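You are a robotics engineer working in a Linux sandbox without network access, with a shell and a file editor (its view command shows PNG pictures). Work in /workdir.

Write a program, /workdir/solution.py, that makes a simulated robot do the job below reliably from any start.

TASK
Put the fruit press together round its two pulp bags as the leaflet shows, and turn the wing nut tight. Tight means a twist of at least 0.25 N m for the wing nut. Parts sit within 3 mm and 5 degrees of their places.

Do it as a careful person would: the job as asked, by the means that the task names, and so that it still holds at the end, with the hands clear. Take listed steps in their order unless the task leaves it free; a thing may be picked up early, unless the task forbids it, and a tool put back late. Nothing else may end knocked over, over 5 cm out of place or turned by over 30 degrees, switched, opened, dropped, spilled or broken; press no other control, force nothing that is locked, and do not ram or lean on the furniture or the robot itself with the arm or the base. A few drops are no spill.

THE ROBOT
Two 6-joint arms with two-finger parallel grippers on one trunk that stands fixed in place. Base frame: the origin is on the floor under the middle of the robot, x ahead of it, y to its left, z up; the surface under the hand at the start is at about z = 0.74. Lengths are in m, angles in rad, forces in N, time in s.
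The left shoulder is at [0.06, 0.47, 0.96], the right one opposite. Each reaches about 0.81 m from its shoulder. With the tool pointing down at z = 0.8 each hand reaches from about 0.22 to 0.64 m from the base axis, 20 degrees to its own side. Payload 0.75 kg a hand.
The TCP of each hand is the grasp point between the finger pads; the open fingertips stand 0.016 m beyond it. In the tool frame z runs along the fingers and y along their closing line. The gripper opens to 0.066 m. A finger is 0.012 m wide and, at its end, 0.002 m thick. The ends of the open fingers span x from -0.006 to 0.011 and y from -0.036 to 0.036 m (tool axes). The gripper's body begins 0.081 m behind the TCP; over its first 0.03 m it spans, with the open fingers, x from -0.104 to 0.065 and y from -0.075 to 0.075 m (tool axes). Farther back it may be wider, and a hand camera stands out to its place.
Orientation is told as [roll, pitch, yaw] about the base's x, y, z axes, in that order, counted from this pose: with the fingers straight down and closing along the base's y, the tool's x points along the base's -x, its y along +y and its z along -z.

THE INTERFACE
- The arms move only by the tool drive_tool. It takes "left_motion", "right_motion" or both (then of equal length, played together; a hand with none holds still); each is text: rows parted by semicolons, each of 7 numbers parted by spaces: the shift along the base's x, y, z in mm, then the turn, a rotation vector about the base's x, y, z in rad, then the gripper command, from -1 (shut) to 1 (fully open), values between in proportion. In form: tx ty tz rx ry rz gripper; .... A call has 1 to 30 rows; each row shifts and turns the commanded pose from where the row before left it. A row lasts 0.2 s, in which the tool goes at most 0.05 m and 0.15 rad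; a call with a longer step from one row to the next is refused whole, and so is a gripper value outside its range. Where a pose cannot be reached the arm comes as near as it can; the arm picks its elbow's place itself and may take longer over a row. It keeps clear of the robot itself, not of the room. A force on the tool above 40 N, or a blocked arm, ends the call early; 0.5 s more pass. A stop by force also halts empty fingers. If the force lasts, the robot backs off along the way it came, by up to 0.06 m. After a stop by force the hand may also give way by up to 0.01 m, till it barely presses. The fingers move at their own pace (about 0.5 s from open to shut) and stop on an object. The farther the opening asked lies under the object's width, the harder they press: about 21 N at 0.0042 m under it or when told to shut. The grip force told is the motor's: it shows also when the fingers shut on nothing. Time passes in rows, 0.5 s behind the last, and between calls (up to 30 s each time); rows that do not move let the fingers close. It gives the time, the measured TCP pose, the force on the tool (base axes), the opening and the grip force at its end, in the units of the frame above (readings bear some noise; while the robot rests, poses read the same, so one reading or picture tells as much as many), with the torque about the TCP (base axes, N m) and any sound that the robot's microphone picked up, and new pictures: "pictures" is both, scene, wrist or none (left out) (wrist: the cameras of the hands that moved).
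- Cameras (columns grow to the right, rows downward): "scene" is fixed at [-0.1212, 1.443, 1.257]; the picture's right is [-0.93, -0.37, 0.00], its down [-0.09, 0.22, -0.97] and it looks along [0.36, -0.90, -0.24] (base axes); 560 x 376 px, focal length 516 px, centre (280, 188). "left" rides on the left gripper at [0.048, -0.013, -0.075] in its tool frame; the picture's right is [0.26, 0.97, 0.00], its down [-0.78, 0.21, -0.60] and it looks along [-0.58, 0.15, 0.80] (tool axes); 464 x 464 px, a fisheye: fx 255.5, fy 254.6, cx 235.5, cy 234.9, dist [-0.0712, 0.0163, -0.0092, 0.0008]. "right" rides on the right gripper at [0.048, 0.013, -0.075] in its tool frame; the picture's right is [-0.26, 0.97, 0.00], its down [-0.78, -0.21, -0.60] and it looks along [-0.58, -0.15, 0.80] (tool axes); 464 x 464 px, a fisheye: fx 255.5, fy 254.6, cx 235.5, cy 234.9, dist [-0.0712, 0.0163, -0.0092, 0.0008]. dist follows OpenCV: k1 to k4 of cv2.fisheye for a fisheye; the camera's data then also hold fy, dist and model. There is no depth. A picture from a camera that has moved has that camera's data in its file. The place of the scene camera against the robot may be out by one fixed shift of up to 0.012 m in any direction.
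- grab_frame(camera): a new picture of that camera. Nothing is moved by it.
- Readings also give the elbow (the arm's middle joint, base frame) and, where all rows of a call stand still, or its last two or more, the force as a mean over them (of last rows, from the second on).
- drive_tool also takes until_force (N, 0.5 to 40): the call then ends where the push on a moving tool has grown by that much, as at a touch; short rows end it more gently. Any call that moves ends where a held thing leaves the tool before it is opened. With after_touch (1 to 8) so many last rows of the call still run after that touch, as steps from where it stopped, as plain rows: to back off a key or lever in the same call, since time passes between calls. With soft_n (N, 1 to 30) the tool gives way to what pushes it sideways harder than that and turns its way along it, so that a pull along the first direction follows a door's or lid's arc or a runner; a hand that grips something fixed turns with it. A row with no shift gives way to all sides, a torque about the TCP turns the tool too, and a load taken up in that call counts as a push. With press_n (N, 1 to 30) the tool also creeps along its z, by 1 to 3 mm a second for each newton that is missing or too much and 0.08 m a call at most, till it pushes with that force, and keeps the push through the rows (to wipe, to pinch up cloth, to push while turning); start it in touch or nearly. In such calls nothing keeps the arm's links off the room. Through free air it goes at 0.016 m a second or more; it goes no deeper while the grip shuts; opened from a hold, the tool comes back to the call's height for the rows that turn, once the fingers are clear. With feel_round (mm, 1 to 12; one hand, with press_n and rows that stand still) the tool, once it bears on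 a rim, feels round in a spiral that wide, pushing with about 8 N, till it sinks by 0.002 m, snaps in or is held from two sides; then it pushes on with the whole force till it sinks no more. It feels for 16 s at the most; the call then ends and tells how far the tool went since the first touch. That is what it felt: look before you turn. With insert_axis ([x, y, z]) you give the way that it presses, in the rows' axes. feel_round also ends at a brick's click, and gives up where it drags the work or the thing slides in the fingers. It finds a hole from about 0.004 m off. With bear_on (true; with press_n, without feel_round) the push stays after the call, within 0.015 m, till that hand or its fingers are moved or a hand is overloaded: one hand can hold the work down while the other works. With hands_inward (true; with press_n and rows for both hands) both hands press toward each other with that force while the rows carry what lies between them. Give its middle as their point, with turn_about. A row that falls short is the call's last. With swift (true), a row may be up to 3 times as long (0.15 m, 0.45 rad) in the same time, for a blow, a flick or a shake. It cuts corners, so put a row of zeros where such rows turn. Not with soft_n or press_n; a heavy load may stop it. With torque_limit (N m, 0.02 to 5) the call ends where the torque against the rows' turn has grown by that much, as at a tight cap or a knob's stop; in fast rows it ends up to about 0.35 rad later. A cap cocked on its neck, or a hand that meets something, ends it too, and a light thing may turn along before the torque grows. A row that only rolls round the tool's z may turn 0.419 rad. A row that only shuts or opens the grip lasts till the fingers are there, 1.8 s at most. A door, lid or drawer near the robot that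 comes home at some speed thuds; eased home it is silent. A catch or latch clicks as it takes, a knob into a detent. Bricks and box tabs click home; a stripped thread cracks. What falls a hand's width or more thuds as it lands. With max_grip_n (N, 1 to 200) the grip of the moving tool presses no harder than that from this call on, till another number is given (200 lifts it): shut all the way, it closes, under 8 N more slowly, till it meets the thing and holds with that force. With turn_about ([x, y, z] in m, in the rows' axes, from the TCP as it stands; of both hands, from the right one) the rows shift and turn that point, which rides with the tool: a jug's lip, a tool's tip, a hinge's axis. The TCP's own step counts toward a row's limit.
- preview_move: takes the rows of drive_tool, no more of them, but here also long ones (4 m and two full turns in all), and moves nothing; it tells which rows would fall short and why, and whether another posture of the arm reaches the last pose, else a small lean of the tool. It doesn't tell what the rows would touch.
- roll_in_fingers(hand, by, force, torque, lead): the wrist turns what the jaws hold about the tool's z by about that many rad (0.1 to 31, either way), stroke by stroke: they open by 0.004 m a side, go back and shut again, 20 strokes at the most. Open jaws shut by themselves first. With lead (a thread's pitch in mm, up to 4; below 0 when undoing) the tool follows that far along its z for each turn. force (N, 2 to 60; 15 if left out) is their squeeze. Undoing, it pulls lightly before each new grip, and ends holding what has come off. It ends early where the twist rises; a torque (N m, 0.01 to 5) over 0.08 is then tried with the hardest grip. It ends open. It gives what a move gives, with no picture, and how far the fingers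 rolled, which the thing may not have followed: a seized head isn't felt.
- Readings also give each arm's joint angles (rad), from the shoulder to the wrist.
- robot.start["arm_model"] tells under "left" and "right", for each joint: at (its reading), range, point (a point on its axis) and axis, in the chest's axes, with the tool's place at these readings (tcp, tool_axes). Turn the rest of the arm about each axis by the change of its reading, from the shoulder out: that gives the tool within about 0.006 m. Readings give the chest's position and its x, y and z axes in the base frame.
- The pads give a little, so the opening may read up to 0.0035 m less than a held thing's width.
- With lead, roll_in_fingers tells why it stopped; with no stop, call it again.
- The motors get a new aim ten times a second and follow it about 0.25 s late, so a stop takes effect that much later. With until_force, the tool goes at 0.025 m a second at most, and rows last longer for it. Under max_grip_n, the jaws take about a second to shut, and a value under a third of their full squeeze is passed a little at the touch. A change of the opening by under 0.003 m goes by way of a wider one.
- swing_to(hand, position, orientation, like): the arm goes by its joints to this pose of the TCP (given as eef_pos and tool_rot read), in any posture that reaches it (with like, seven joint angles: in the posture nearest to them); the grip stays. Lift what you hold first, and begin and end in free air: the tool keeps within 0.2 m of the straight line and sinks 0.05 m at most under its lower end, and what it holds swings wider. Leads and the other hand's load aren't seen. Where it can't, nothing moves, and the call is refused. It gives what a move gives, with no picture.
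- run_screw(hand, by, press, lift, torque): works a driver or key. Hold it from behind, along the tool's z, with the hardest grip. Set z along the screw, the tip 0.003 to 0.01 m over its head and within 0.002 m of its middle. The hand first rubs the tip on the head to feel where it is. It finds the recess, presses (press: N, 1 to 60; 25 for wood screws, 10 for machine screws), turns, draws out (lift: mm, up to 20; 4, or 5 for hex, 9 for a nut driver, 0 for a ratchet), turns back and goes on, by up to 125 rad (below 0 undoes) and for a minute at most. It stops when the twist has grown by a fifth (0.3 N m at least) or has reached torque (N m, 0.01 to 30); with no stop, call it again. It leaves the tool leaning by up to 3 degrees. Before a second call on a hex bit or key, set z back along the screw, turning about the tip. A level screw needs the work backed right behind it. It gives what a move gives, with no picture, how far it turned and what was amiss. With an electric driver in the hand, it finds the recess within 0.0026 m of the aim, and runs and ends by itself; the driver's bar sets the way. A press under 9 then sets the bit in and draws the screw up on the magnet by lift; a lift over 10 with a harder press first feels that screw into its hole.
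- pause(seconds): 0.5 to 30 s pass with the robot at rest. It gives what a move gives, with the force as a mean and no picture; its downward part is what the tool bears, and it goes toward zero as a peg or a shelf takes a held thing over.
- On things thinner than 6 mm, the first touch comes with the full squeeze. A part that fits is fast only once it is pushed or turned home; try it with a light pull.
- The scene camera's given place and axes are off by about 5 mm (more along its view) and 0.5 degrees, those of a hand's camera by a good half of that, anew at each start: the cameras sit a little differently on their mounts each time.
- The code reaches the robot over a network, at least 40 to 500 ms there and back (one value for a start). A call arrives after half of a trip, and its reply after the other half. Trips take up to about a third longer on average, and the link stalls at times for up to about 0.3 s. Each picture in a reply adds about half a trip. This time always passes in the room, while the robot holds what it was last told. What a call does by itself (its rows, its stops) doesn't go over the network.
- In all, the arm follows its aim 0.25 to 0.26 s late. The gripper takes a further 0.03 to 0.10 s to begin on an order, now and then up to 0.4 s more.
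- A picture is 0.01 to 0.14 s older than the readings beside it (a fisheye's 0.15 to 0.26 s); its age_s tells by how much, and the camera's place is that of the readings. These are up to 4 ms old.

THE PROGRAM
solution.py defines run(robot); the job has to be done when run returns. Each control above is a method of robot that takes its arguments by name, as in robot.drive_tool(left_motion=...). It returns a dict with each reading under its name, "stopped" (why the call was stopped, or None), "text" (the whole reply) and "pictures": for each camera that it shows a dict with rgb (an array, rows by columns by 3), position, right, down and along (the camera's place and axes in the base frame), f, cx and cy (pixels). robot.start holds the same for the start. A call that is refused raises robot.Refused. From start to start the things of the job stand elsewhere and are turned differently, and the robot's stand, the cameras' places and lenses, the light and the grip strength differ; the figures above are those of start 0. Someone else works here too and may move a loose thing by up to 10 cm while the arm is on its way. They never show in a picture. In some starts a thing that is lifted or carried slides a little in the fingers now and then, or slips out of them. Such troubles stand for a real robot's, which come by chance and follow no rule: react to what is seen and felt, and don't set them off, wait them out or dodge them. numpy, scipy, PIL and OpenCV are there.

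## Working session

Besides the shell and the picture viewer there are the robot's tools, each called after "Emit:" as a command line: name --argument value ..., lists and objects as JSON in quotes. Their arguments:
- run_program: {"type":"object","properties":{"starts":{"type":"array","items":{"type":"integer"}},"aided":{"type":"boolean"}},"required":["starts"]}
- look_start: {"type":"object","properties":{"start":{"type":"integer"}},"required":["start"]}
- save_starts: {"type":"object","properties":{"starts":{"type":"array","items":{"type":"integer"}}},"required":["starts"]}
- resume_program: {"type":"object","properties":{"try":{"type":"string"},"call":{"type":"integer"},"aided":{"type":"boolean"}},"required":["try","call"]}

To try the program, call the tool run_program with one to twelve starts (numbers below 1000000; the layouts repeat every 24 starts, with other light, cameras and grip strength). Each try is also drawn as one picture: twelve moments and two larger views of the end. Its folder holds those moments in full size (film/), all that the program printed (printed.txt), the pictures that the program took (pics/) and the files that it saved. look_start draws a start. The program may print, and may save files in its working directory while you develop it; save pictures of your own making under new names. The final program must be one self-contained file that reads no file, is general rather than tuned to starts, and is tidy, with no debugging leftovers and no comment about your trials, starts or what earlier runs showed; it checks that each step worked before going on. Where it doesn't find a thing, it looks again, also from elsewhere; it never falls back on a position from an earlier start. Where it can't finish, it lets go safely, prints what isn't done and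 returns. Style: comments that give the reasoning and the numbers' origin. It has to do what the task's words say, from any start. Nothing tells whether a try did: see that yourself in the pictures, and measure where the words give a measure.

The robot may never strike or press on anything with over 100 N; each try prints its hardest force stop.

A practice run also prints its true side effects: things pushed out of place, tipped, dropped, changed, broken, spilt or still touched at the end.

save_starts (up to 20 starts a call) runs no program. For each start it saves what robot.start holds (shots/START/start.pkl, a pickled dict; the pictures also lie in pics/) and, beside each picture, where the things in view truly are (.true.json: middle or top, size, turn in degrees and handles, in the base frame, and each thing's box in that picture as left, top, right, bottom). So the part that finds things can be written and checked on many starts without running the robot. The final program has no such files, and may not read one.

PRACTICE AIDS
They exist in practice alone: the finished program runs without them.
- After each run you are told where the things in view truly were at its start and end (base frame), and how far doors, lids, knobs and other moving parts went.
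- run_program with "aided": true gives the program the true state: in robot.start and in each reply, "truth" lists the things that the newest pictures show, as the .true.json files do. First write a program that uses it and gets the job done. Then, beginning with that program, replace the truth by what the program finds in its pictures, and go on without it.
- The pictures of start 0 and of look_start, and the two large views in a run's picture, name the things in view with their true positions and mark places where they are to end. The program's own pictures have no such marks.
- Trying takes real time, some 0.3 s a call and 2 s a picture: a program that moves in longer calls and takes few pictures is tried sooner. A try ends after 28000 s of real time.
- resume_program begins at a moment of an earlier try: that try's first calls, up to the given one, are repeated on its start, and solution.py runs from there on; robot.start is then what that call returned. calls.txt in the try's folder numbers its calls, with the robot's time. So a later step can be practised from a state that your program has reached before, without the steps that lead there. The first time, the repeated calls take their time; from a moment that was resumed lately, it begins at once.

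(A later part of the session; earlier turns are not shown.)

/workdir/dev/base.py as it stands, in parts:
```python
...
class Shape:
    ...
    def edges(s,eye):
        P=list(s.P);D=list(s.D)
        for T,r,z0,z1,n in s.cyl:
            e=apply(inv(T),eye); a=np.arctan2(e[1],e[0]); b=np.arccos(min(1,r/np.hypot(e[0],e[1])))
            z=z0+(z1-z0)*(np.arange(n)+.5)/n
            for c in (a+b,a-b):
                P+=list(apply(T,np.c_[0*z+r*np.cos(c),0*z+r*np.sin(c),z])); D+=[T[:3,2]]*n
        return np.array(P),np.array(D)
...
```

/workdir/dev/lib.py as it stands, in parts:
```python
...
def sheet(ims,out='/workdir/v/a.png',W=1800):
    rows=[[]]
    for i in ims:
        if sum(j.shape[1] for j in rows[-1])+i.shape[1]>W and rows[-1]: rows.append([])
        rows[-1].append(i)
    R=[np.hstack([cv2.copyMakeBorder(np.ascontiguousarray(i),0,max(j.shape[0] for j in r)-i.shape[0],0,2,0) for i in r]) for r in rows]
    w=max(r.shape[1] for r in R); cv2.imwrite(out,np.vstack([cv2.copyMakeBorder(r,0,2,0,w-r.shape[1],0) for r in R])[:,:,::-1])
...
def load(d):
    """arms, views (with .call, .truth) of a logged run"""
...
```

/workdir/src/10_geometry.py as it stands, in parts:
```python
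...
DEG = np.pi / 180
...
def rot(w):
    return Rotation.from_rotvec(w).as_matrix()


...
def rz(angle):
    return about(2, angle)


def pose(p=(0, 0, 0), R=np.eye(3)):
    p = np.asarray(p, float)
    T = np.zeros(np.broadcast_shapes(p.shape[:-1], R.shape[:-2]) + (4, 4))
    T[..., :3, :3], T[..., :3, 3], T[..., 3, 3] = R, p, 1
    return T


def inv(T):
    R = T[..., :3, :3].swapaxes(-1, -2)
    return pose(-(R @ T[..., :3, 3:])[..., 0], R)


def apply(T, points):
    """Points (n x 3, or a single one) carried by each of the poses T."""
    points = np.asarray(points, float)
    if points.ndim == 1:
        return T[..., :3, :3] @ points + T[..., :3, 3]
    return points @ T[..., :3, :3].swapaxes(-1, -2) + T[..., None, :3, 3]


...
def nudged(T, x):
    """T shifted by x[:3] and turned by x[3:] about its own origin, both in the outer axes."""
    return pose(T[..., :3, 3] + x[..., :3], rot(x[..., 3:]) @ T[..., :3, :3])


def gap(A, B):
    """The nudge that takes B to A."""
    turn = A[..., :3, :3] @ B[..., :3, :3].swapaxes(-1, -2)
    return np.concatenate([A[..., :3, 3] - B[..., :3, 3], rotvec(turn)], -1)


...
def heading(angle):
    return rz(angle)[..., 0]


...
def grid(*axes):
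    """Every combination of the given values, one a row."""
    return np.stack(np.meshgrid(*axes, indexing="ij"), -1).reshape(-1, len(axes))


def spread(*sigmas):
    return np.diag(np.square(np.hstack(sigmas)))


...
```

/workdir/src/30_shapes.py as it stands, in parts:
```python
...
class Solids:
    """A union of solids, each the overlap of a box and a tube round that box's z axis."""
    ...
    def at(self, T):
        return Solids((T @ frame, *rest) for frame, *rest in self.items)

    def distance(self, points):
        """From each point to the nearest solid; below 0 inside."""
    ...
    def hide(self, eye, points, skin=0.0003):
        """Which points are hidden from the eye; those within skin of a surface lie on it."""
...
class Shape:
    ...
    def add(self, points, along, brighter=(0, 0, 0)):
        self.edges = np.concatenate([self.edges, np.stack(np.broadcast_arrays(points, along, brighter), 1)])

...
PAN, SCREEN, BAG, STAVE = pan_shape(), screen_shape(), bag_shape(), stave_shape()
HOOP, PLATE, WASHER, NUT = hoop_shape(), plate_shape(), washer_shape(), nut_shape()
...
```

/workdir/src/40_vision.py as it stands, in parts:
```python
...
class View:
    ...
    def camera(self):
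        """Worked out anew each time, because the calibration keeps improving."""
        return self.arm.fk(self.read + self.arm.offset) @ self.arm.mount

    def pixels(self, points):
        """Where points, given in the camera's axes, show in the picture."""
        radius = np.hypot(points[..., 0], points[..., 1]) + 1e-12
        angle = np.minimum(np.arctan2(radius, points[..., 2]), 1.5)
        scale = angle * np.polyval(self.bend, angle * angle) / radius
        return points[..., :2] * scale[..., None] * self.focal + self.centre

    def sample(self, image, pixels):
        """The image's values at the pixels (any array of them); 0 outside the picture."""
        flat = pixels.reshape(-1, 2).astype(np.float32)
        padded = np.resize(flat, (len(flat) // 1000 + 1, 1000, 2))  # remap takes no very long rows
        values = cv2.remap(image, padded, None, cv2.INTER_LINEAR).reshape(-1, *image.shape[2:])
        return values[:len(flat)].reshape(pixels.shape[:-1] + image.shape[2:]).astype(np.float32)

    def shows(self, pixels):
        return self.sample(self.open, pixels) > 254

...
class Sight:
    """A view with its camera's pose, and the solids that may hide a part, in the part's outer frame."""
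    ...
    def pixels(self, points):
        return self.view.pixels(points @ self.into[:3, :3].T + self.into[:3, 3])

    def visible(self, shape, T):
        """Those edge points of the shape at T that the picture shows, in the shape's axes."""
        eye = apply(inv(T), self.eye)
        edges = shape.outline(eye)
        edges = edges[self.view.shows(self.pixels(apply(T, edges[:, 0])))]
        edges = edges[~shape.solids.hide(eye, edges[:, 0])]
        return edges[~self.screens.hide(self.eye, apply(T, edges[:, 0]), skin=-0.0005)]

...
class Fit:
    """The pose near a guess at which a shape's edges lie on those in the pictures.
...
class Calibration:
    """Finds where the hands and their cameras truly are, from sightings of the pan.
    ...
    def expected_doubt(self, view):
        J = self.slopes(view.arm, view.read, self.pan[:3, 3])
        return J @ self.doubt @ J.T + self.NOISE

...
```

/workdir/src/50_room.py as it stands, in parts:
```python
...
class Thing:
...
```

View /workdir/v/a.png

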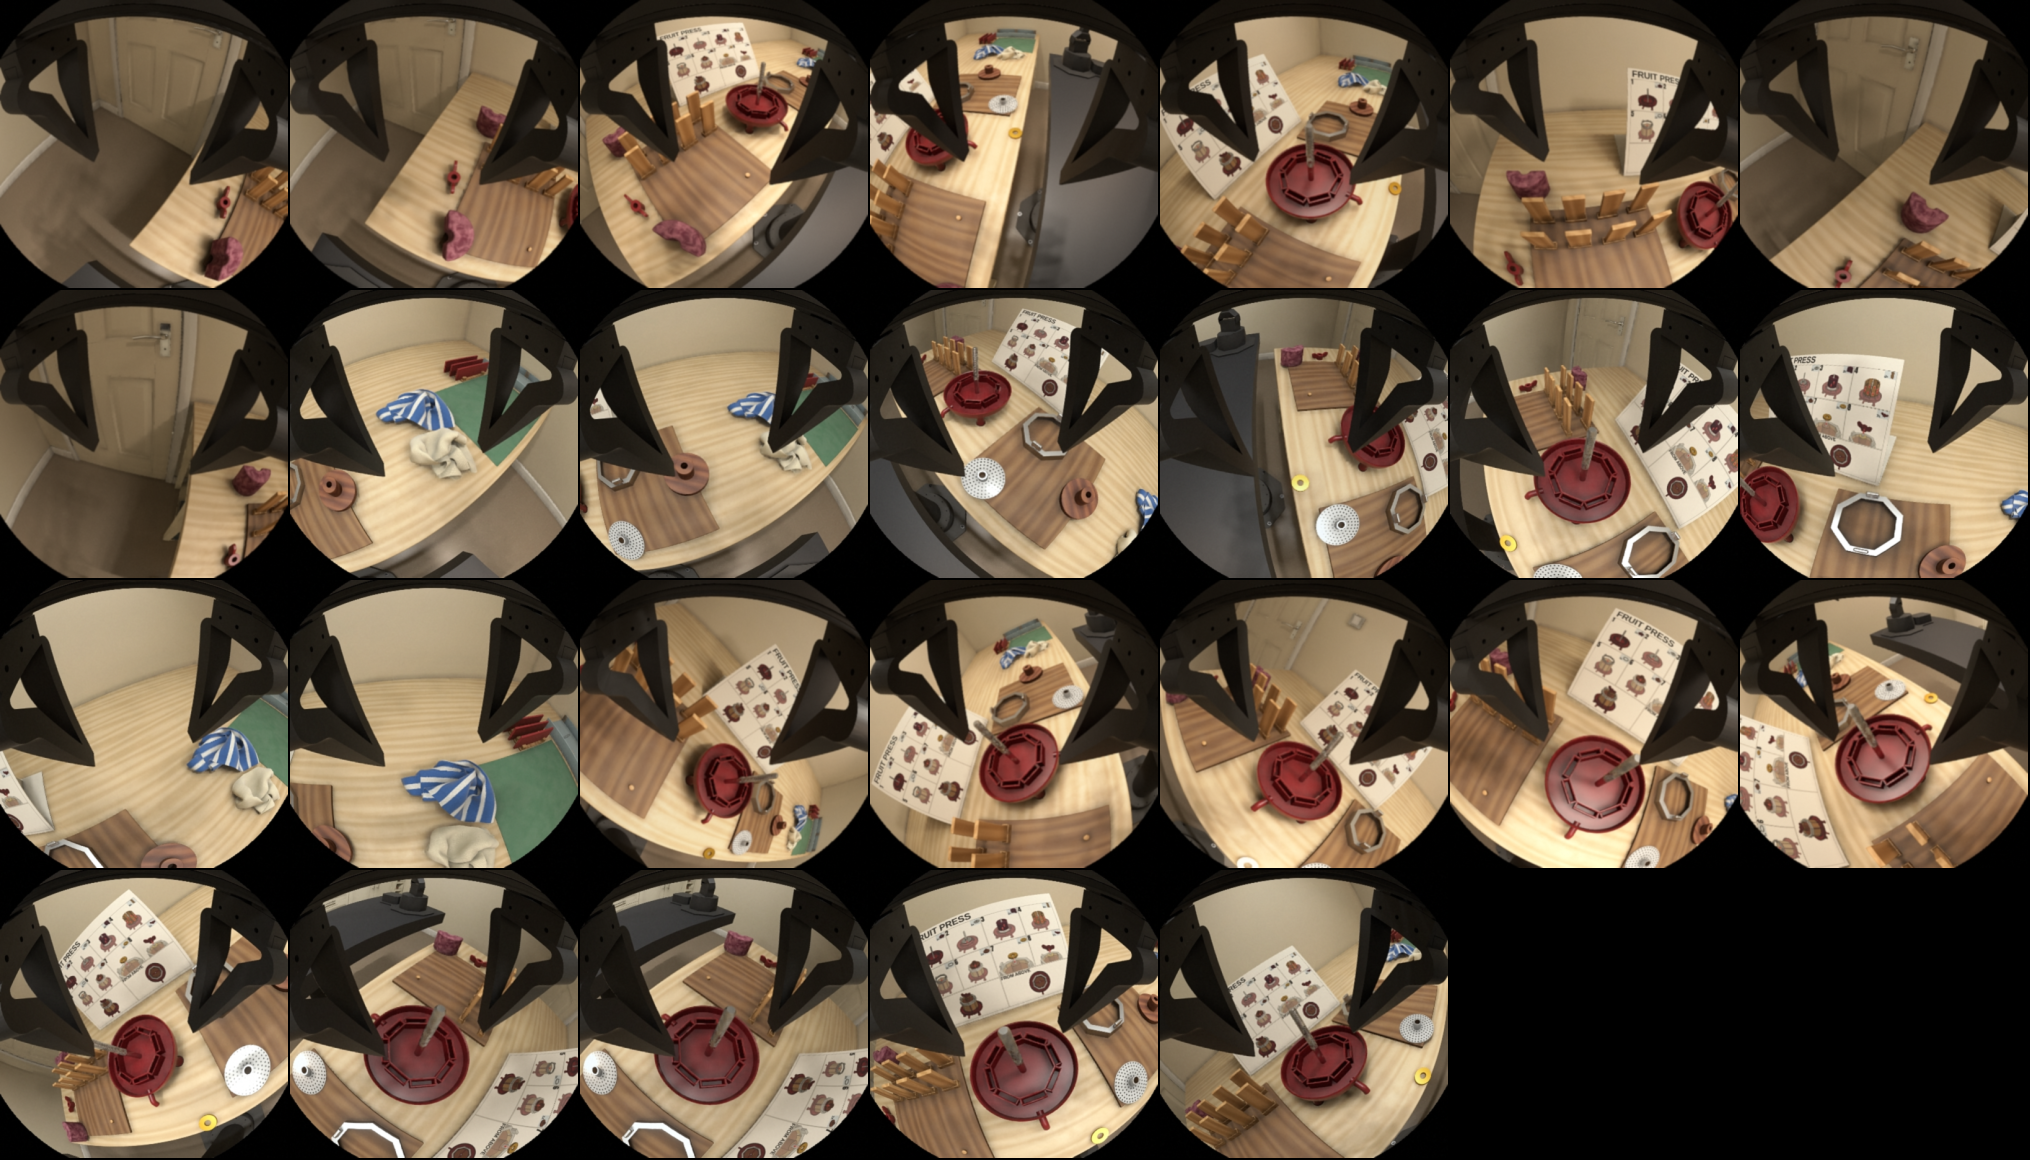

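```bash
cd /workdir && cat >> dev/lib.py <<'E'
SH={s.name:s for s in (SCREEN,BAG,STAVE,HOOP,PLATE,WASHER,NUT)}; SH['press pan']=PAN
def true_pose(t):
    """(shape, level pose) from a truth entry; the tilt's direction is not told"""
    s=SH[t['name']]; yaw=(t['yaw']+{PAN:-90,BAG:90,STAVE:90,HOOP:-90}.get(s,0))*DEG
    c={PAN:(.0155,0,.1),BAG:(.0275,0,.04),STAVE:(0,0,.055),HOOP:(0,0,.0205),SCREEN:(0,0,.011),PLATE:(0,0,.025),WASHER:(0,0,.003),NUT:(0,0,.018)}[s]
    return s,pose(np.array(t['centre'])-rz(yaw)@c,rz(yaw))
def truth_of(k):
    T={}
    for f in ('scene','left','right'):
        for t in json.load(open(f'/workdir/shots/{k%24}/pics/000_{f}.true.json'))['things']:
            if t['name'] in SH: T[(t['name'],*t['centre'])]=t
    return list(T.values())
E
cat > dev/lab.py <<'E'
exec(open('/workdir/dev/lib.py').read())
def redness(v):
    c=v.image.astype(np.float32); return cv2.GaussianBlur((c[...,0]>2.0*c[...,1]+5).astype(np.float32),(0,0),3)
rng=np.random.default_rng(0); out={}
for k in range(120,132):
    arms,V=load(f'012_start{k}'); tr=truth_of(k); P=[true_pose(t)[1] for t in tr if t['name']=='press pan'][0]
    cal=Calibration(arms,nudged(P,np.array([.015,-.01,0,0,0,0]))); sc=[]
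    for v in V[16:]+V[:16]:
        s=Sight(v,v.camera,Solids()); D=cal.expected_doubt(v); T=cal.pan
        if len(s.visible(PAN,T))<350 or norm(s.eye-T[:3,3])>.5: continue
        if D[0,0]+D[1,1]>.004**2:
            H=nudged(T,rng.multivariate_normal(np.zeros(6),D,3000)); u=s.pixels(apply(H,PAN.edges[:384:6,0])); ok=v.shows(u)
            T=H[((v.sample(redness(v),u)*ok).sum(1)/(ok.sum(1)+3)).argmax()]
        f=max((Fit(PAN,cal.pan,D,[s],start=T@pose(R=rz(a))) for a in ((0,.26,-.26) if D[5,5]>.03**2 else (0,))),key=lambda f:f.score); sc.append(f.score)
        if f.score>.6: cal.add(v,f)
    print(k,np.round(sc,2),(gap(cal.pan,P)*1e3).round(1))
    things=[]
    for t in tr:
        sh,T=true_pose(t)
        if sh is PAN: things.append(Thing(sh,cal.pan)); continue
        things.append(Thing(sh,T)); things[-1].t=t
    for th in things[1:]:
        scr=sum((o.shape.solids.at(o.T) for o in things if o is not th and norm(o.middle-th.middle)<.25),Solids())
        S=[Sight(v,v.camera,scr) for v in V if norm(v.camera[:3,3]-th.middle)<.48]; S=[s for s in S if len(s.visible(th.shape,th.T))>30]
        M=pose(th.shape.middle); tl=th.t['tilt']*DEG
        if not S: th.fit=None; print('   unseen',th.t); continue
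        f=max((Fit(th.shape,th.T@M@pose(R=rot(tl*heading(a)))@inv(M),spread([.003]*3,[.1]*3),S,widths=(3,2,1.5,1,.8,.8)) for a in (np.arange(8)*np.pi/4 if tl>.02 else (0,))),key=lambda f:f.score)
        th.err=f.T@M[:,3]-th.T@M[:,3]; th.T=f.T; th.fit=(f.score,len(S))
    print('   ',' '.join('%s %.2f/%d'%(th.shape.name[-4:],*th.fit) for th in things[1:] if th.fit))
    out[k]=dict(cal=[(a.offset,a.mount) for a in arms],things=[(th.shape.name,th.T,getattr(th,'err',None),getattr(th,'t',None)) for th in things])
pickle.dump(out,open('/workdir/dev/lab.pkl','wb'))
for n in SH:
    E=np.array([e[:3] for o in out.values() for nn,T,e,t in o['things'] if nn==n and e is not None and t['tilt']<2])
    if len(E): print(n,(E.mean(0)*1e3).round(1),(E.std(0)*1e3).round(1))
E
time python dev/lab.py
```

```text
120 [0.8  0.8  0.79 0.78 0.79 0.73 0.77 0.77 0.76 0.72 0.76 0.81 0.71 0.75 0.74] [  8.9  -3.8   1.4  -0.7  -3.6 -14.7]
    reen 0.89/7  bag 0.69/3  bag 0.59/14 tave 0.63/4 tave 0.71/3 tave 0.56/7 tave 0.68/11 tave 0.84/4 tave 0.74/6 tave 0.71/9 tave 0.71/13 hoop 0.61/11 late 0.88/6 sher 0.93/10  nut 0.92/3
121 [0.37 0.8  0.85 0.84 0.8  0.76 0.77 0.77 0.85 0.76 0.79 0.84 0.79 0.83 0.79] [ 4.6 -0.6 -0.7  1.5 -0.3  4.1]
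    reen 0.91/9  bag 0.64/11  bag 0.63/7 tave 0.87/3 tave 0.91/3 tave 0.80/7 tave 0.73/10 tave 0.81/4 tave 0.84/5 tave 0.83/8 tave 0.74/13 hoop 0.71/12 late 0.92/3 sher 0.90/5  nut 0.94/3
122 [0.52 0.82 0.83 0.82 0.78 0.78 0.79 0.81 0.81 0.78 0.73 0.76 0.79 0.77 0.77] [ 8.6 -3.3 -0.9 -2.  -0.6 -9.7]
    reen 0.95/8  bag 0.61/4  bag 0.66/12 tave 0.87/5 tave 0.61/4 tave 0.60/8 tave 0.74/12 tave 0.86/5 tave 0.86/5 tave 0.68/9 tave 0.74/12 hoop 0.72/12 late 0.89/3 sher 0.95/4  nut 0.86/6
123 [0.33 0.32 0.44 0.78 0.76 0.76 0.77 0.74 0.73 0.75 0.75 0.75 0.72] [   1.9    5.5   -2.1   -1.4   -0.4 -771.8]
    reen 0.86/8  bag 0.77/2  bag 0.57/7 tave 0.77/4 tave 0.76/4 tave 0.72/6 tave 0.69/7 tave 0.70/5 tave 0.88/3 tave 0.81/6 tave 0.79/10 hoop 0.68/8 late 0.87/4 sher 0.82/11  nut 0.83/4
124 [0.38 0.49 0.78 0.77 0.75 0.8  0.8  0.82 0.8  0.86 0.8  0.77 0.79 0.86 0.85] [ 8.4  0.2 -1.6  3.2  2.   0.7]
    reen 0.95/6  bag 0.59/6  bag 0.64/11 tave 0.78/4 tave 0.71/5 tave 0.60/6 tave 0.78/9 tave 0.87/3 tave 0.79/6 tave 0.71/13 tave 0.74/12 hoop 0.73/10 late 0.95/4 sher 0.88/8  nut 0.91/3
125 [0.41 0.8  0.78 0.77 0.76 0.78 0.79 0.84 0.8  0.75 0.76 0.8  0.79 0.8 ] [  5.   -4.8  -0.6  -0.1  -3.8 -10.4]
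    reen 0.88/7  bag 0.65/4  bag 0.66/4 tave 0.84/4 tave 0.83/6 tave 0.73/7 tave 0.76/12 tave 0.82/6 tave 0.74/8 tave 0.73/11 tave 0.72/15 hoop 0.63/11 late 0.84/3 sher 0.90/10  nut 0.86/6
126 [0.78 0.8  0.77 0.77 0.73 0.78 0.77 0.81 0.77 0.84 0.79 0.76 0.8  0.78 0.84] [ 8.  -2.   0.6  2.5 -1.5 -2.2]
    reen 0.96/9  bag 0.68/4  bag 0.56/7 tave 0.81/3 tave 0.84/3 tave 0.73/8 tave 0.78/10 tave 0.84/3 tave 0.75/8 tave 0.64/10 tave 0.73/12 hoop 0.66/11 late 0.92/5 sher 0.87/4  nut 0.80/4
127 [0.45 0.34 0.74 0.77 0.74 0.78 0.9  0.88 0.84 0.81 0.72 0.72 0.69 0.84 0.83] [  2.1  -6.6  -2.    1.2   0.5 -13. ]
    reen 0.90/9  bag 0.60/3  bag 0.74/3 tave 0.79/5 tave 0.87/6 tave 0.68/7 tave 0.73/12 tave 0.75/6 tave 0.79/6 tave 0.77/9 tave 0.74/14 hoop 0.72/12 late 0.94/7 sher 0.92/9  nut 0.82/6
128 [0.51 0.37 0.75 0.78 0.76 0.78 0.8  0.88 0.85 0.79 0.72 0.75 0.79 0.81] [ 0.4  1.3 -2.5  1.1  0.6  0.5]
    reen 0.91/7  bag 0.59/3  bag 0.58/13 tave 0.71/4 tave 0.77/4 tave 0.71/6 tave 0.74/10 tave 0.67/5 tave 0.78/5 tave 0.70/7 tave 0.78/12 hoop 0.70/9 late 0.93/4 sher 0.88/4  nut 0.79/4
129 [0.46 0.34 0.81 0.77 0.75 0.78 0.82 0.81 0.76 0.78 0.77 0.76 0.79 0.79] [ -2.6   2.   -2.9  -1.6  -1.8 -12.1]
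    reen 0.94/10  bag 0.60/5  bag 0.62/11 tave 0.80/4 tave 0.80/3 tave 0.76/6 tave 0.79/8 tave 0.58/5 tave 0.70/4 tave 0.73/6 tave 0.76/9 hoop 0.78/6 late 0.91/6 sher 0.80/8  nut 0.84/4
130 [0.38 0.37 0.79 0.75 0.74 0.71 0.77 0.73 0.77 0.8  0.73 0.7  0.74 0.74 0.78] [-3.1 -0.4 -1.7  0.4 -1.1  7.8]
    reen 0.83/7  bag 0.63/5  bag 0.64/7 tave 0.78/5 tave 0.80/4 tave 0.72/11 tave 0.78/12 tave 0.72/5 tave 0.85/5 tave 0.75/9 tave 0.79/13 hoop 0.61/14 late 0.90/4 sher 0.87/9  nut 0.83/12
131 [0.4  0.32 0.76 0.76 0.75 0.76 0.78 0.83 0.76 0.81 0.72 0.72 0.77 0.83 0.78] [ 3.7 -1.5 -1.9 -1.3  0.9 -7.8]
    reen 0.88/7  bag 0.50/8  bag 0.59/3 tave 0.73/3 tave 0.74/5 tave 0.70/7 tave 0.66/10 tave 0.64/5 tave 0.77/4 tave 0.61/9 tave 0.67/13 hoop 0.64/13 late 0.92/4 sher 0.71/8  nut 0.90/3
drain screen [ 1.8 -1.6 -1.4] [3.7 2.3 1.3]
pulp bag [ 3.   1.9 -2.8] [4.9 3.8 2.2]
stave [ 2.6  1.  -1.3] [4.7 3.6 2.6]
basket hoop [ 3.3 -3.4 -5.2] [4.  3.2 1.7]
pressing plate [ 0.7 -3.6 -2.8] [4.6 2.4 2.5]
thrust washer [ 2.8  0.2 -2. ] [5.1 3.1 1.3]
wing nut [ 3.2  0.7 -2.1] [4.8 2.2 2.5]
real	0m24.389s
user	0m24.664s
sys	0m0.188s
```

```bash
cd /workdir && cat >> dev/lib.py <<'E'
def labelled(k,LAB={}):
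    if not LAB: LAB.update(pickle.load(open('/workdir/dev/lab.pkl','rb')))
    arms,V=load(f'012_start{k}')
    for a,(o,m) in zip(arms,LAB[k]['cal']): a.offset,a.mount=o,m
    S=dict(SH,pan=PAN)
    return arms,V,[Thing(S[n],T) for n,T,e,t in LAB[k]['things']]
E
cat > dev/t.py <<'E'
exec(open('/workdir/dev/lib.py').read())
rng=np.random.default_rng(0); D={}
def feat(c): l=np.log(c+6); return np.stack([l[...,0]-l[...,1],l[...,1]-l[...,2],l[...,0]],-1)
for k in range(120,132):
    arms,V,things=labelled(k); st=np.array([t.T[:3,3] for t in things if t.shape is STAVE]); o=st.mean(0)-[.5575,.26,.75]; o[2]=0
    pts={'table':rng.uniform((.27,-.17,.74),(.62,.09,.74),(300,3))+o,'board':np.r_[rng.uniform((.28,.13,.75),(.48,.38,.75),(60,3)),rng.uniform((.33,-.42,.75),(.58,-.22,.75),(60,3))]+o,'paper':np.zeros((0,3))}
    for t in things:
        p=rng.uniform(t.shape.middle-t.shape.reach,t.shape.middle+t.shape.reach,(40000,3)); p=p[t.shape.solids.distance(p)<(-.0025 if t.shape in(BAG,PLATE,STAVE,NUT) else -.0005)][:60]
        if t.shape is SCREEN or t.shape is WASHER: p=p[np.hypot(p[:,0],p[:,1])>.011]
        if t.shape is HOOP: p=p[p[:,2]>.019]
        t.p=apply(t.T,p)
    ref={a:[] for a in arms}; rows=[]
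    for v in V:
        s=Sight(v,v.camera,Solids()); r={}
        for name,p,own in [(n,p,None) for n,p in pts.items() if len(p)]+[(t.shape.name,t.p,t) for t in things]:
            p=p[norm(p-s.eye,axis=1)<.5]; p=p[v.shows(s.pixels(p))] if len(p) else p
            for t in things:
                if t is not own and len(p): p=p[~t.shape.bulk.at(t.T).hide(s.eye,p,-.004)]
            if len(p): r.setdefault(name,[]).append(feat(v.sample(v.image,s.pixels(p))))
        r={n:np.vstack(x) for n,x in r.items()}; rows.append((v,r))
        if len(r.get('table',[]))>30: ref[v.arm].append(np.median(r['table'],0))
    print(k,*[(np.median(x,0).round(2),np.std(x,0).round(2)) for x in ref.values()])
    for v,r in rows:
        for n,x in r.items(): D.setdefault(n,[]).append(x-np.median(ref[v.arm],0))
cols=dict(zip(D,[(230,200,120),(120,70,20),(255,0,0),(0,200,255),(255,0,255),(255,140,0),(100,100,100),(0,150,0),(200,200,0),(0,0,255)])); ims=[np.full((700,900,3),255,np.uint8) for _ in range(2)]
for j,(n,x) in enumerate(D.items()):
    x=np.vstack(x); print('%-15s'%n,len(x),np.percentile(x,10,0).round(2),np.median(x,0).round(2),np.percentile(x,90,0).round(2))
    for p in x[rng.permutation(len(x))[:1200]]:
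        cv2.circle(ims[0],(int(200+p[0]*450),int(450-p[1]*350)),1,cols[n],-1); cv2.circle(ims[1],(int(200+p[0]*450),int(100-p[2]*330)),1,cols[n],-1)
    cv2.putText(ims[0],n,(700,20+20*j),0,.6,cols[n],2)
sheet(ims,W=1900)
E
python dev/t.py
```

```text
120 (array([0.13, 0.25, 5.43], dtype=float32), array([0.02, 0.01, 0.08], dtype=float32)) (array([0.16, 0.26, 5.26], dtype=float32), array([0.01, 0.01, 0.07], dtype=float32))
121 (array([0.14, 0.21, 5.46], dtype=float32), array([0.01, 0.  , 0.04], dtype=float32)) (array([0.18, 0.25, 5.51], dtype=float32), array([0.01, 0.01, 0.05], dtype=float32))
122 (array([0.17, 0.27, 5.46], dtype=float32), array([0.01, 0.  , 0.02], dtype=float32)) (array([0.2 , 0.29, 5.4 ], dtype=float32), array([0.01, 0.01, 0.04], dtype=float32))
123 (array([0.02, 0.13, 5.52], dtype=float32), array([0.02, 0.02, 0.05], dtype=float32)) (array([0.12, 0.21, 5.46], dtype=float32), array([0.01, 0.01, 0.03], dtype=float32))
124 (array([0.14, 0.23, 5.49], dtype=float32), array([0.01, 0.01, 0.05], dtype=float32)) (array([0.12, 0.22, 5.25], dtype=float32), array([0.  , 0.01, 0.07], dtype=float32))
125 (array([0.13, 0.24, 5.52], dtype=float32), array([0.03, 0.01, 0.05], dtype=float32)) (array([0.15, 0.25, 5.42], dtype=float32), array([0.  , 0.01, 0.04], dtype=float32))
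126 (array([0.09, 0.25, 5.42], dtype=float32), array([0.02, 0.01, 0.05], dtype=float32)) (array([0.24, 0.33, 5.52], dtype=float32), array([0.02, 0.01, 0.08], dtype=float32))
127 (array([0.13, 0.26, 5.5 ], dtype=float32), array([0.03, 0.01, 0.07], dtype=float32)) (array([0.12, 0.23, 5.41], dtype=float32), array([0.  , 0.01, 0.06], dtype=float32))
128 (array([0.19, 0.29, 5.42], dtype=float32), array([0.01, 0.01, 0.06], dtype=float32)) (array([0.17, 0.27, 5.43], dtype=float32), array([0.01, 0.01, 0.04], dtype=float32))
129 (array([0.12, 0.24, 5.56], dtype=float32), array([0.06, 0.  , 0.03], dtype=float32)) (array([0.2 , 0.28, 5.54], dtype=float32), array([0.03, 0.01, 0.05], dtype=float32))
130 (array([0.14, 0.29, 5.46], dtype=float32), array([0.02, 0.02, 0.06], dtype=float32)) (array([0.1 , 0.27, 5.39], dtype=float32), array([0.  , 0.01, 0.03], dtype=float32))
131 (array([0.11, 0.23, 5.42], dtype=float32), array([0.02, 0.01, 0.1 ], dtype=float32)) (array([0.16, 0.27, 5.46], dtype=float32), array([0.01, 0.01, 0.06], dtype=float32))
board           7425 [ 0.11  0.01 -0.6 ] [ 0.14  0.06 -0.42] [ 0.18  0.1  -0.26]
stave           36656 [ 0.19  0.22 -0.8 ] [ 0.26  0.3  -0.55] [ 0.31  0.36 -0.32]
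wing nut        3236 [ 0.3  -0.21 -1.19] [ 0.67 -0.16 -0.66] [ 0.95  0.03 -0.26]
thrust washer   4762 [-0.12 -0.1  -0.6 ] [ 0.11  0.61 -0.07] [0.23 0.94 0.13]
table           19421 [-0.04 -0.03 -0.18] [ 0.  0. -0.] [0.04 0.04 0.07]
pan             10705 [ 0.16 -0.25 -1.37] [ 0.74 -0.2  -0.81] [ 1.3  -0.04 -0.53]
pulp bag        8082 [ 0.34 -0.33 -1.15] [ 0.42 -0.29 -0.6 ] [ 0.54 -0.18 -0.28]
drain screen    4418 [-0.14 -0.23 -0.3 ] [-0.11 -0.2  -0.1 ] [-0.07 -0.17  0.07]
basket hoop     2407 [-0.13 -0.23 -0.77] [-0.06 -0.13 -0.39] [0.08 0.01 0.01]
pressing plate  2605 [ 0.16 -0.09 -0.86] [ 0.22 -0.03 -0.45] [ 0.31  0.07 -0.27]
```

View /workdir/v/a.png

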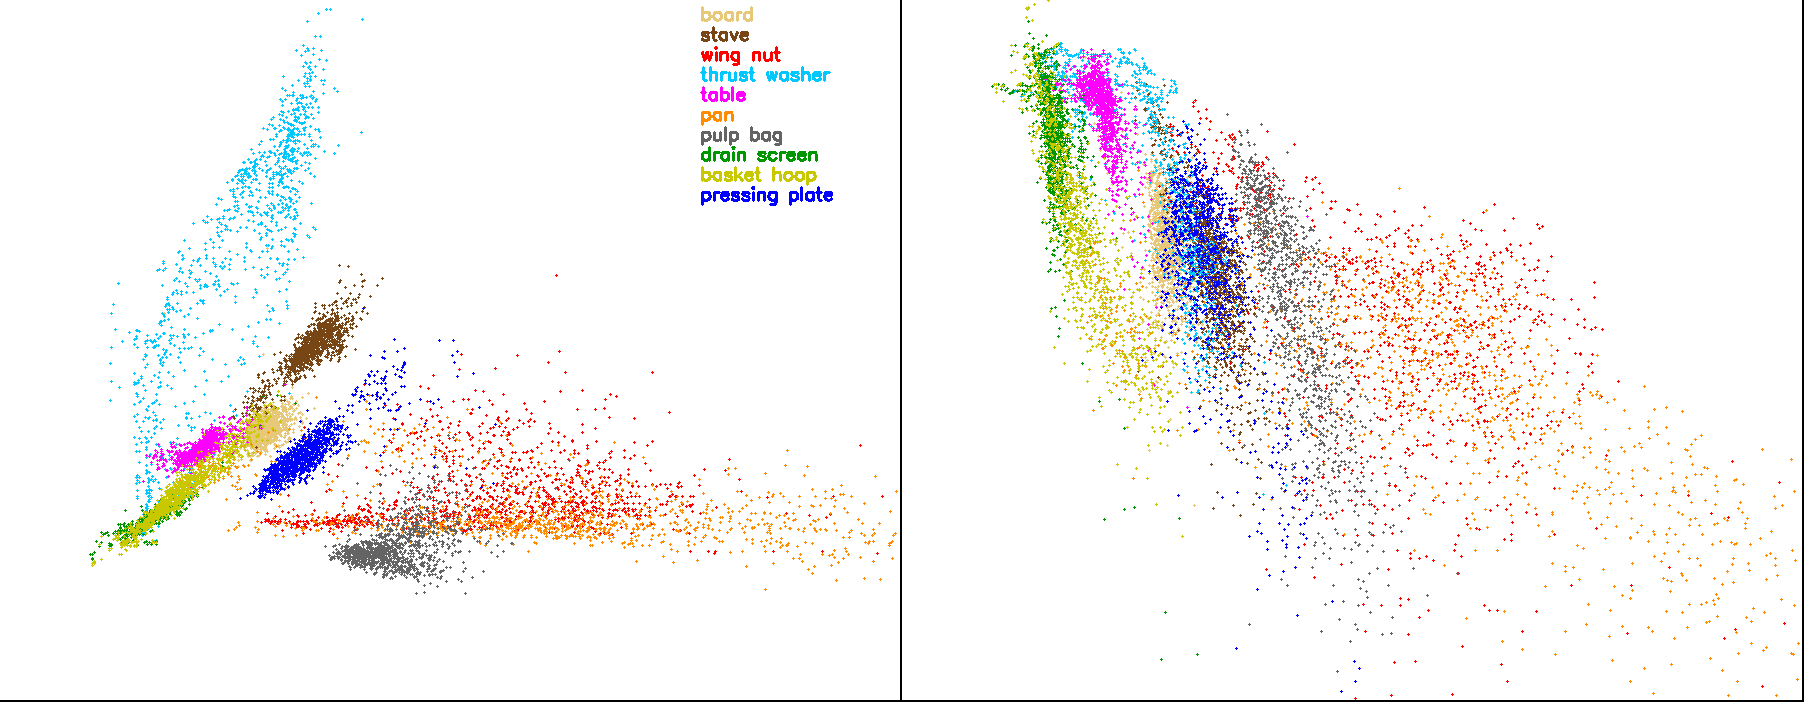

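```bash
cd /workdir && cat > src/27_colours.py <<'E'
# ---------------------------------------------------------------- colours
# A colour is told as log(red / green), log(green / blue) and log(red), less the same for the table
# in that camera, which takes out the light and the camera's cast. Each material lies along a line
# from lit to shaded. The ends, and the scatter round the line, were measured in pictures.
UNSEEN, UNKNOWN, PINE, WALNUT, OAK, CHERRY, RED, PINK, BRASS, WHITE = range(10)
COLOURS = ((PINE, (-0.04, -0.01, 0.05), (0.04, 0.04, -0.4), 0.025),  # the table
           (WALNUT, (0.11, 0.02, -0.3), (0.17, 0.10, -0.8), 0.028),  # the boards
           (OAK, (0.16, 0.21, -0.1), (0.33, 0.38, -0.9), 0.04),  # the staves
           (CHERRY, (0.14, -0.11, -0.25), (0.36, 0.12, -1.1), 0.028),  # the plate
           (RED, (0.24, -0.20, -0.3), (0.70, -0.19, -0.7), 0.03),  # the pan and the nut, glossy
           (RED, (0.60, -0.08, -0.9), (1.50, -0.20, -1.4), 0.09),
           (PINK, (0.31, -0.29, -0.25), (0.56, -0.30, -1.2), 0.035),  # the bags
           (PINK, (0.45, -0.24, -0.9), (0.50, -0.14, -1.3), 0.04),
           (BRASS, (-0.08, 0.25, 0.1), (0.20, 0.90, -0.4), 0.08),  # the washer
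           (WHITE, (-0.14, -0.23, 0.0), (-0.02, -0.09, -0.6), 0.03))  # steel and paper


def tints(rgb):
    red, green, blue = np.moveaxis(np.log(rgb + np.float32(6)), -1, 0)
    return np.stack([red - green, green - blue, red], -1)


def materials(tint):
    """The likeliest material for each tint."""
    best, labels = np.full(tint.shape[:-1], np.inf), np.full(tint.shape[:-1], UNKNOWN, np.uint8)
    for label, lit, shaded, scatter in COLOURS:
        scale = np.float32([scatter, scatter, 0.22])
        off, line = (tint - np.float32(lit)) / scale, np.float32(np.subtract(shaded, lit)) / scale
        off -= np.clip(off @ line / (line @ line), 0, 1)[..., None] * line
        far = np.einsum("...i,...i", off, off)
        cost = np.where(far < 14, far + 4 * math.log(scatter), np.inf)
        labels[cost < best] = label
        best = np.minimum(best, cost)
    return labels


E
cat >> dev/lib.py <<'E'
PAL=np.array([(0,0,0),(60,60,60),(240,220,170),(120,80,40),(255,150,0),(0,160,0),(255,0,0),(255,100,255),(255,255,0),(120,200,255)],np.uint8)
E
cat > dev/t.py <<'E'
exec(open('/workdir/dev/lib.py').read())
ims=[]
for k,idx in ((123,(2,4,5,10)),(129,(1,4,12,13)),(126,(2,5,10,13))):
    arms,V,things=labelled(k)
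    for a in arms:
        P=grid(np.arange(.25,.7,.01),np.arange(-.5,.5,.01),[.74]); C=[]
        for v in V:
            if v.arm is a: u=v.pixels(apply(inv(v.camera),P)); C.append(v.sample(v.image,u)[v.shows(u)])
        C=np.vstack(C); f=tints(C[C.max(1)<248]); ref=np.array([.15,.25,5.4])
        for w in (.1,.06,.04,.03,.03): ref=np.average(f,0,np.exp(-.5*(((f-ref)/[w,w,.12])**2).sum(1)))
        a.ref=ref; print(k,ref)
    for i in idx:
        v=V[i]; t=time.time(); L=materials(tints(v.image)-np.float32(v.arm.ref))*(v.open>0); ims+=[v.image[::-1,::-1][60:],PAL[L][::-1,::-1][60:]]
print(time.time()-t)
sheet([cv2.resize(i,None,fx=.7,fy=.7,interpolation=cv2.INTER_AREA) for i in ims],W=2000)
E
python dev/t.py
```

```text
123 [0.0885 0.1834 5.4064]
123 [0.1305 0.2304 5.4376]
129 [0.2013 0.2682 5.4131]
129 [0.206  0.2869 5.4398]
126 [0.1289 0.277  5.3329]
126 [0.2528 0.3594 5.3872]
0.051093339920043945
```

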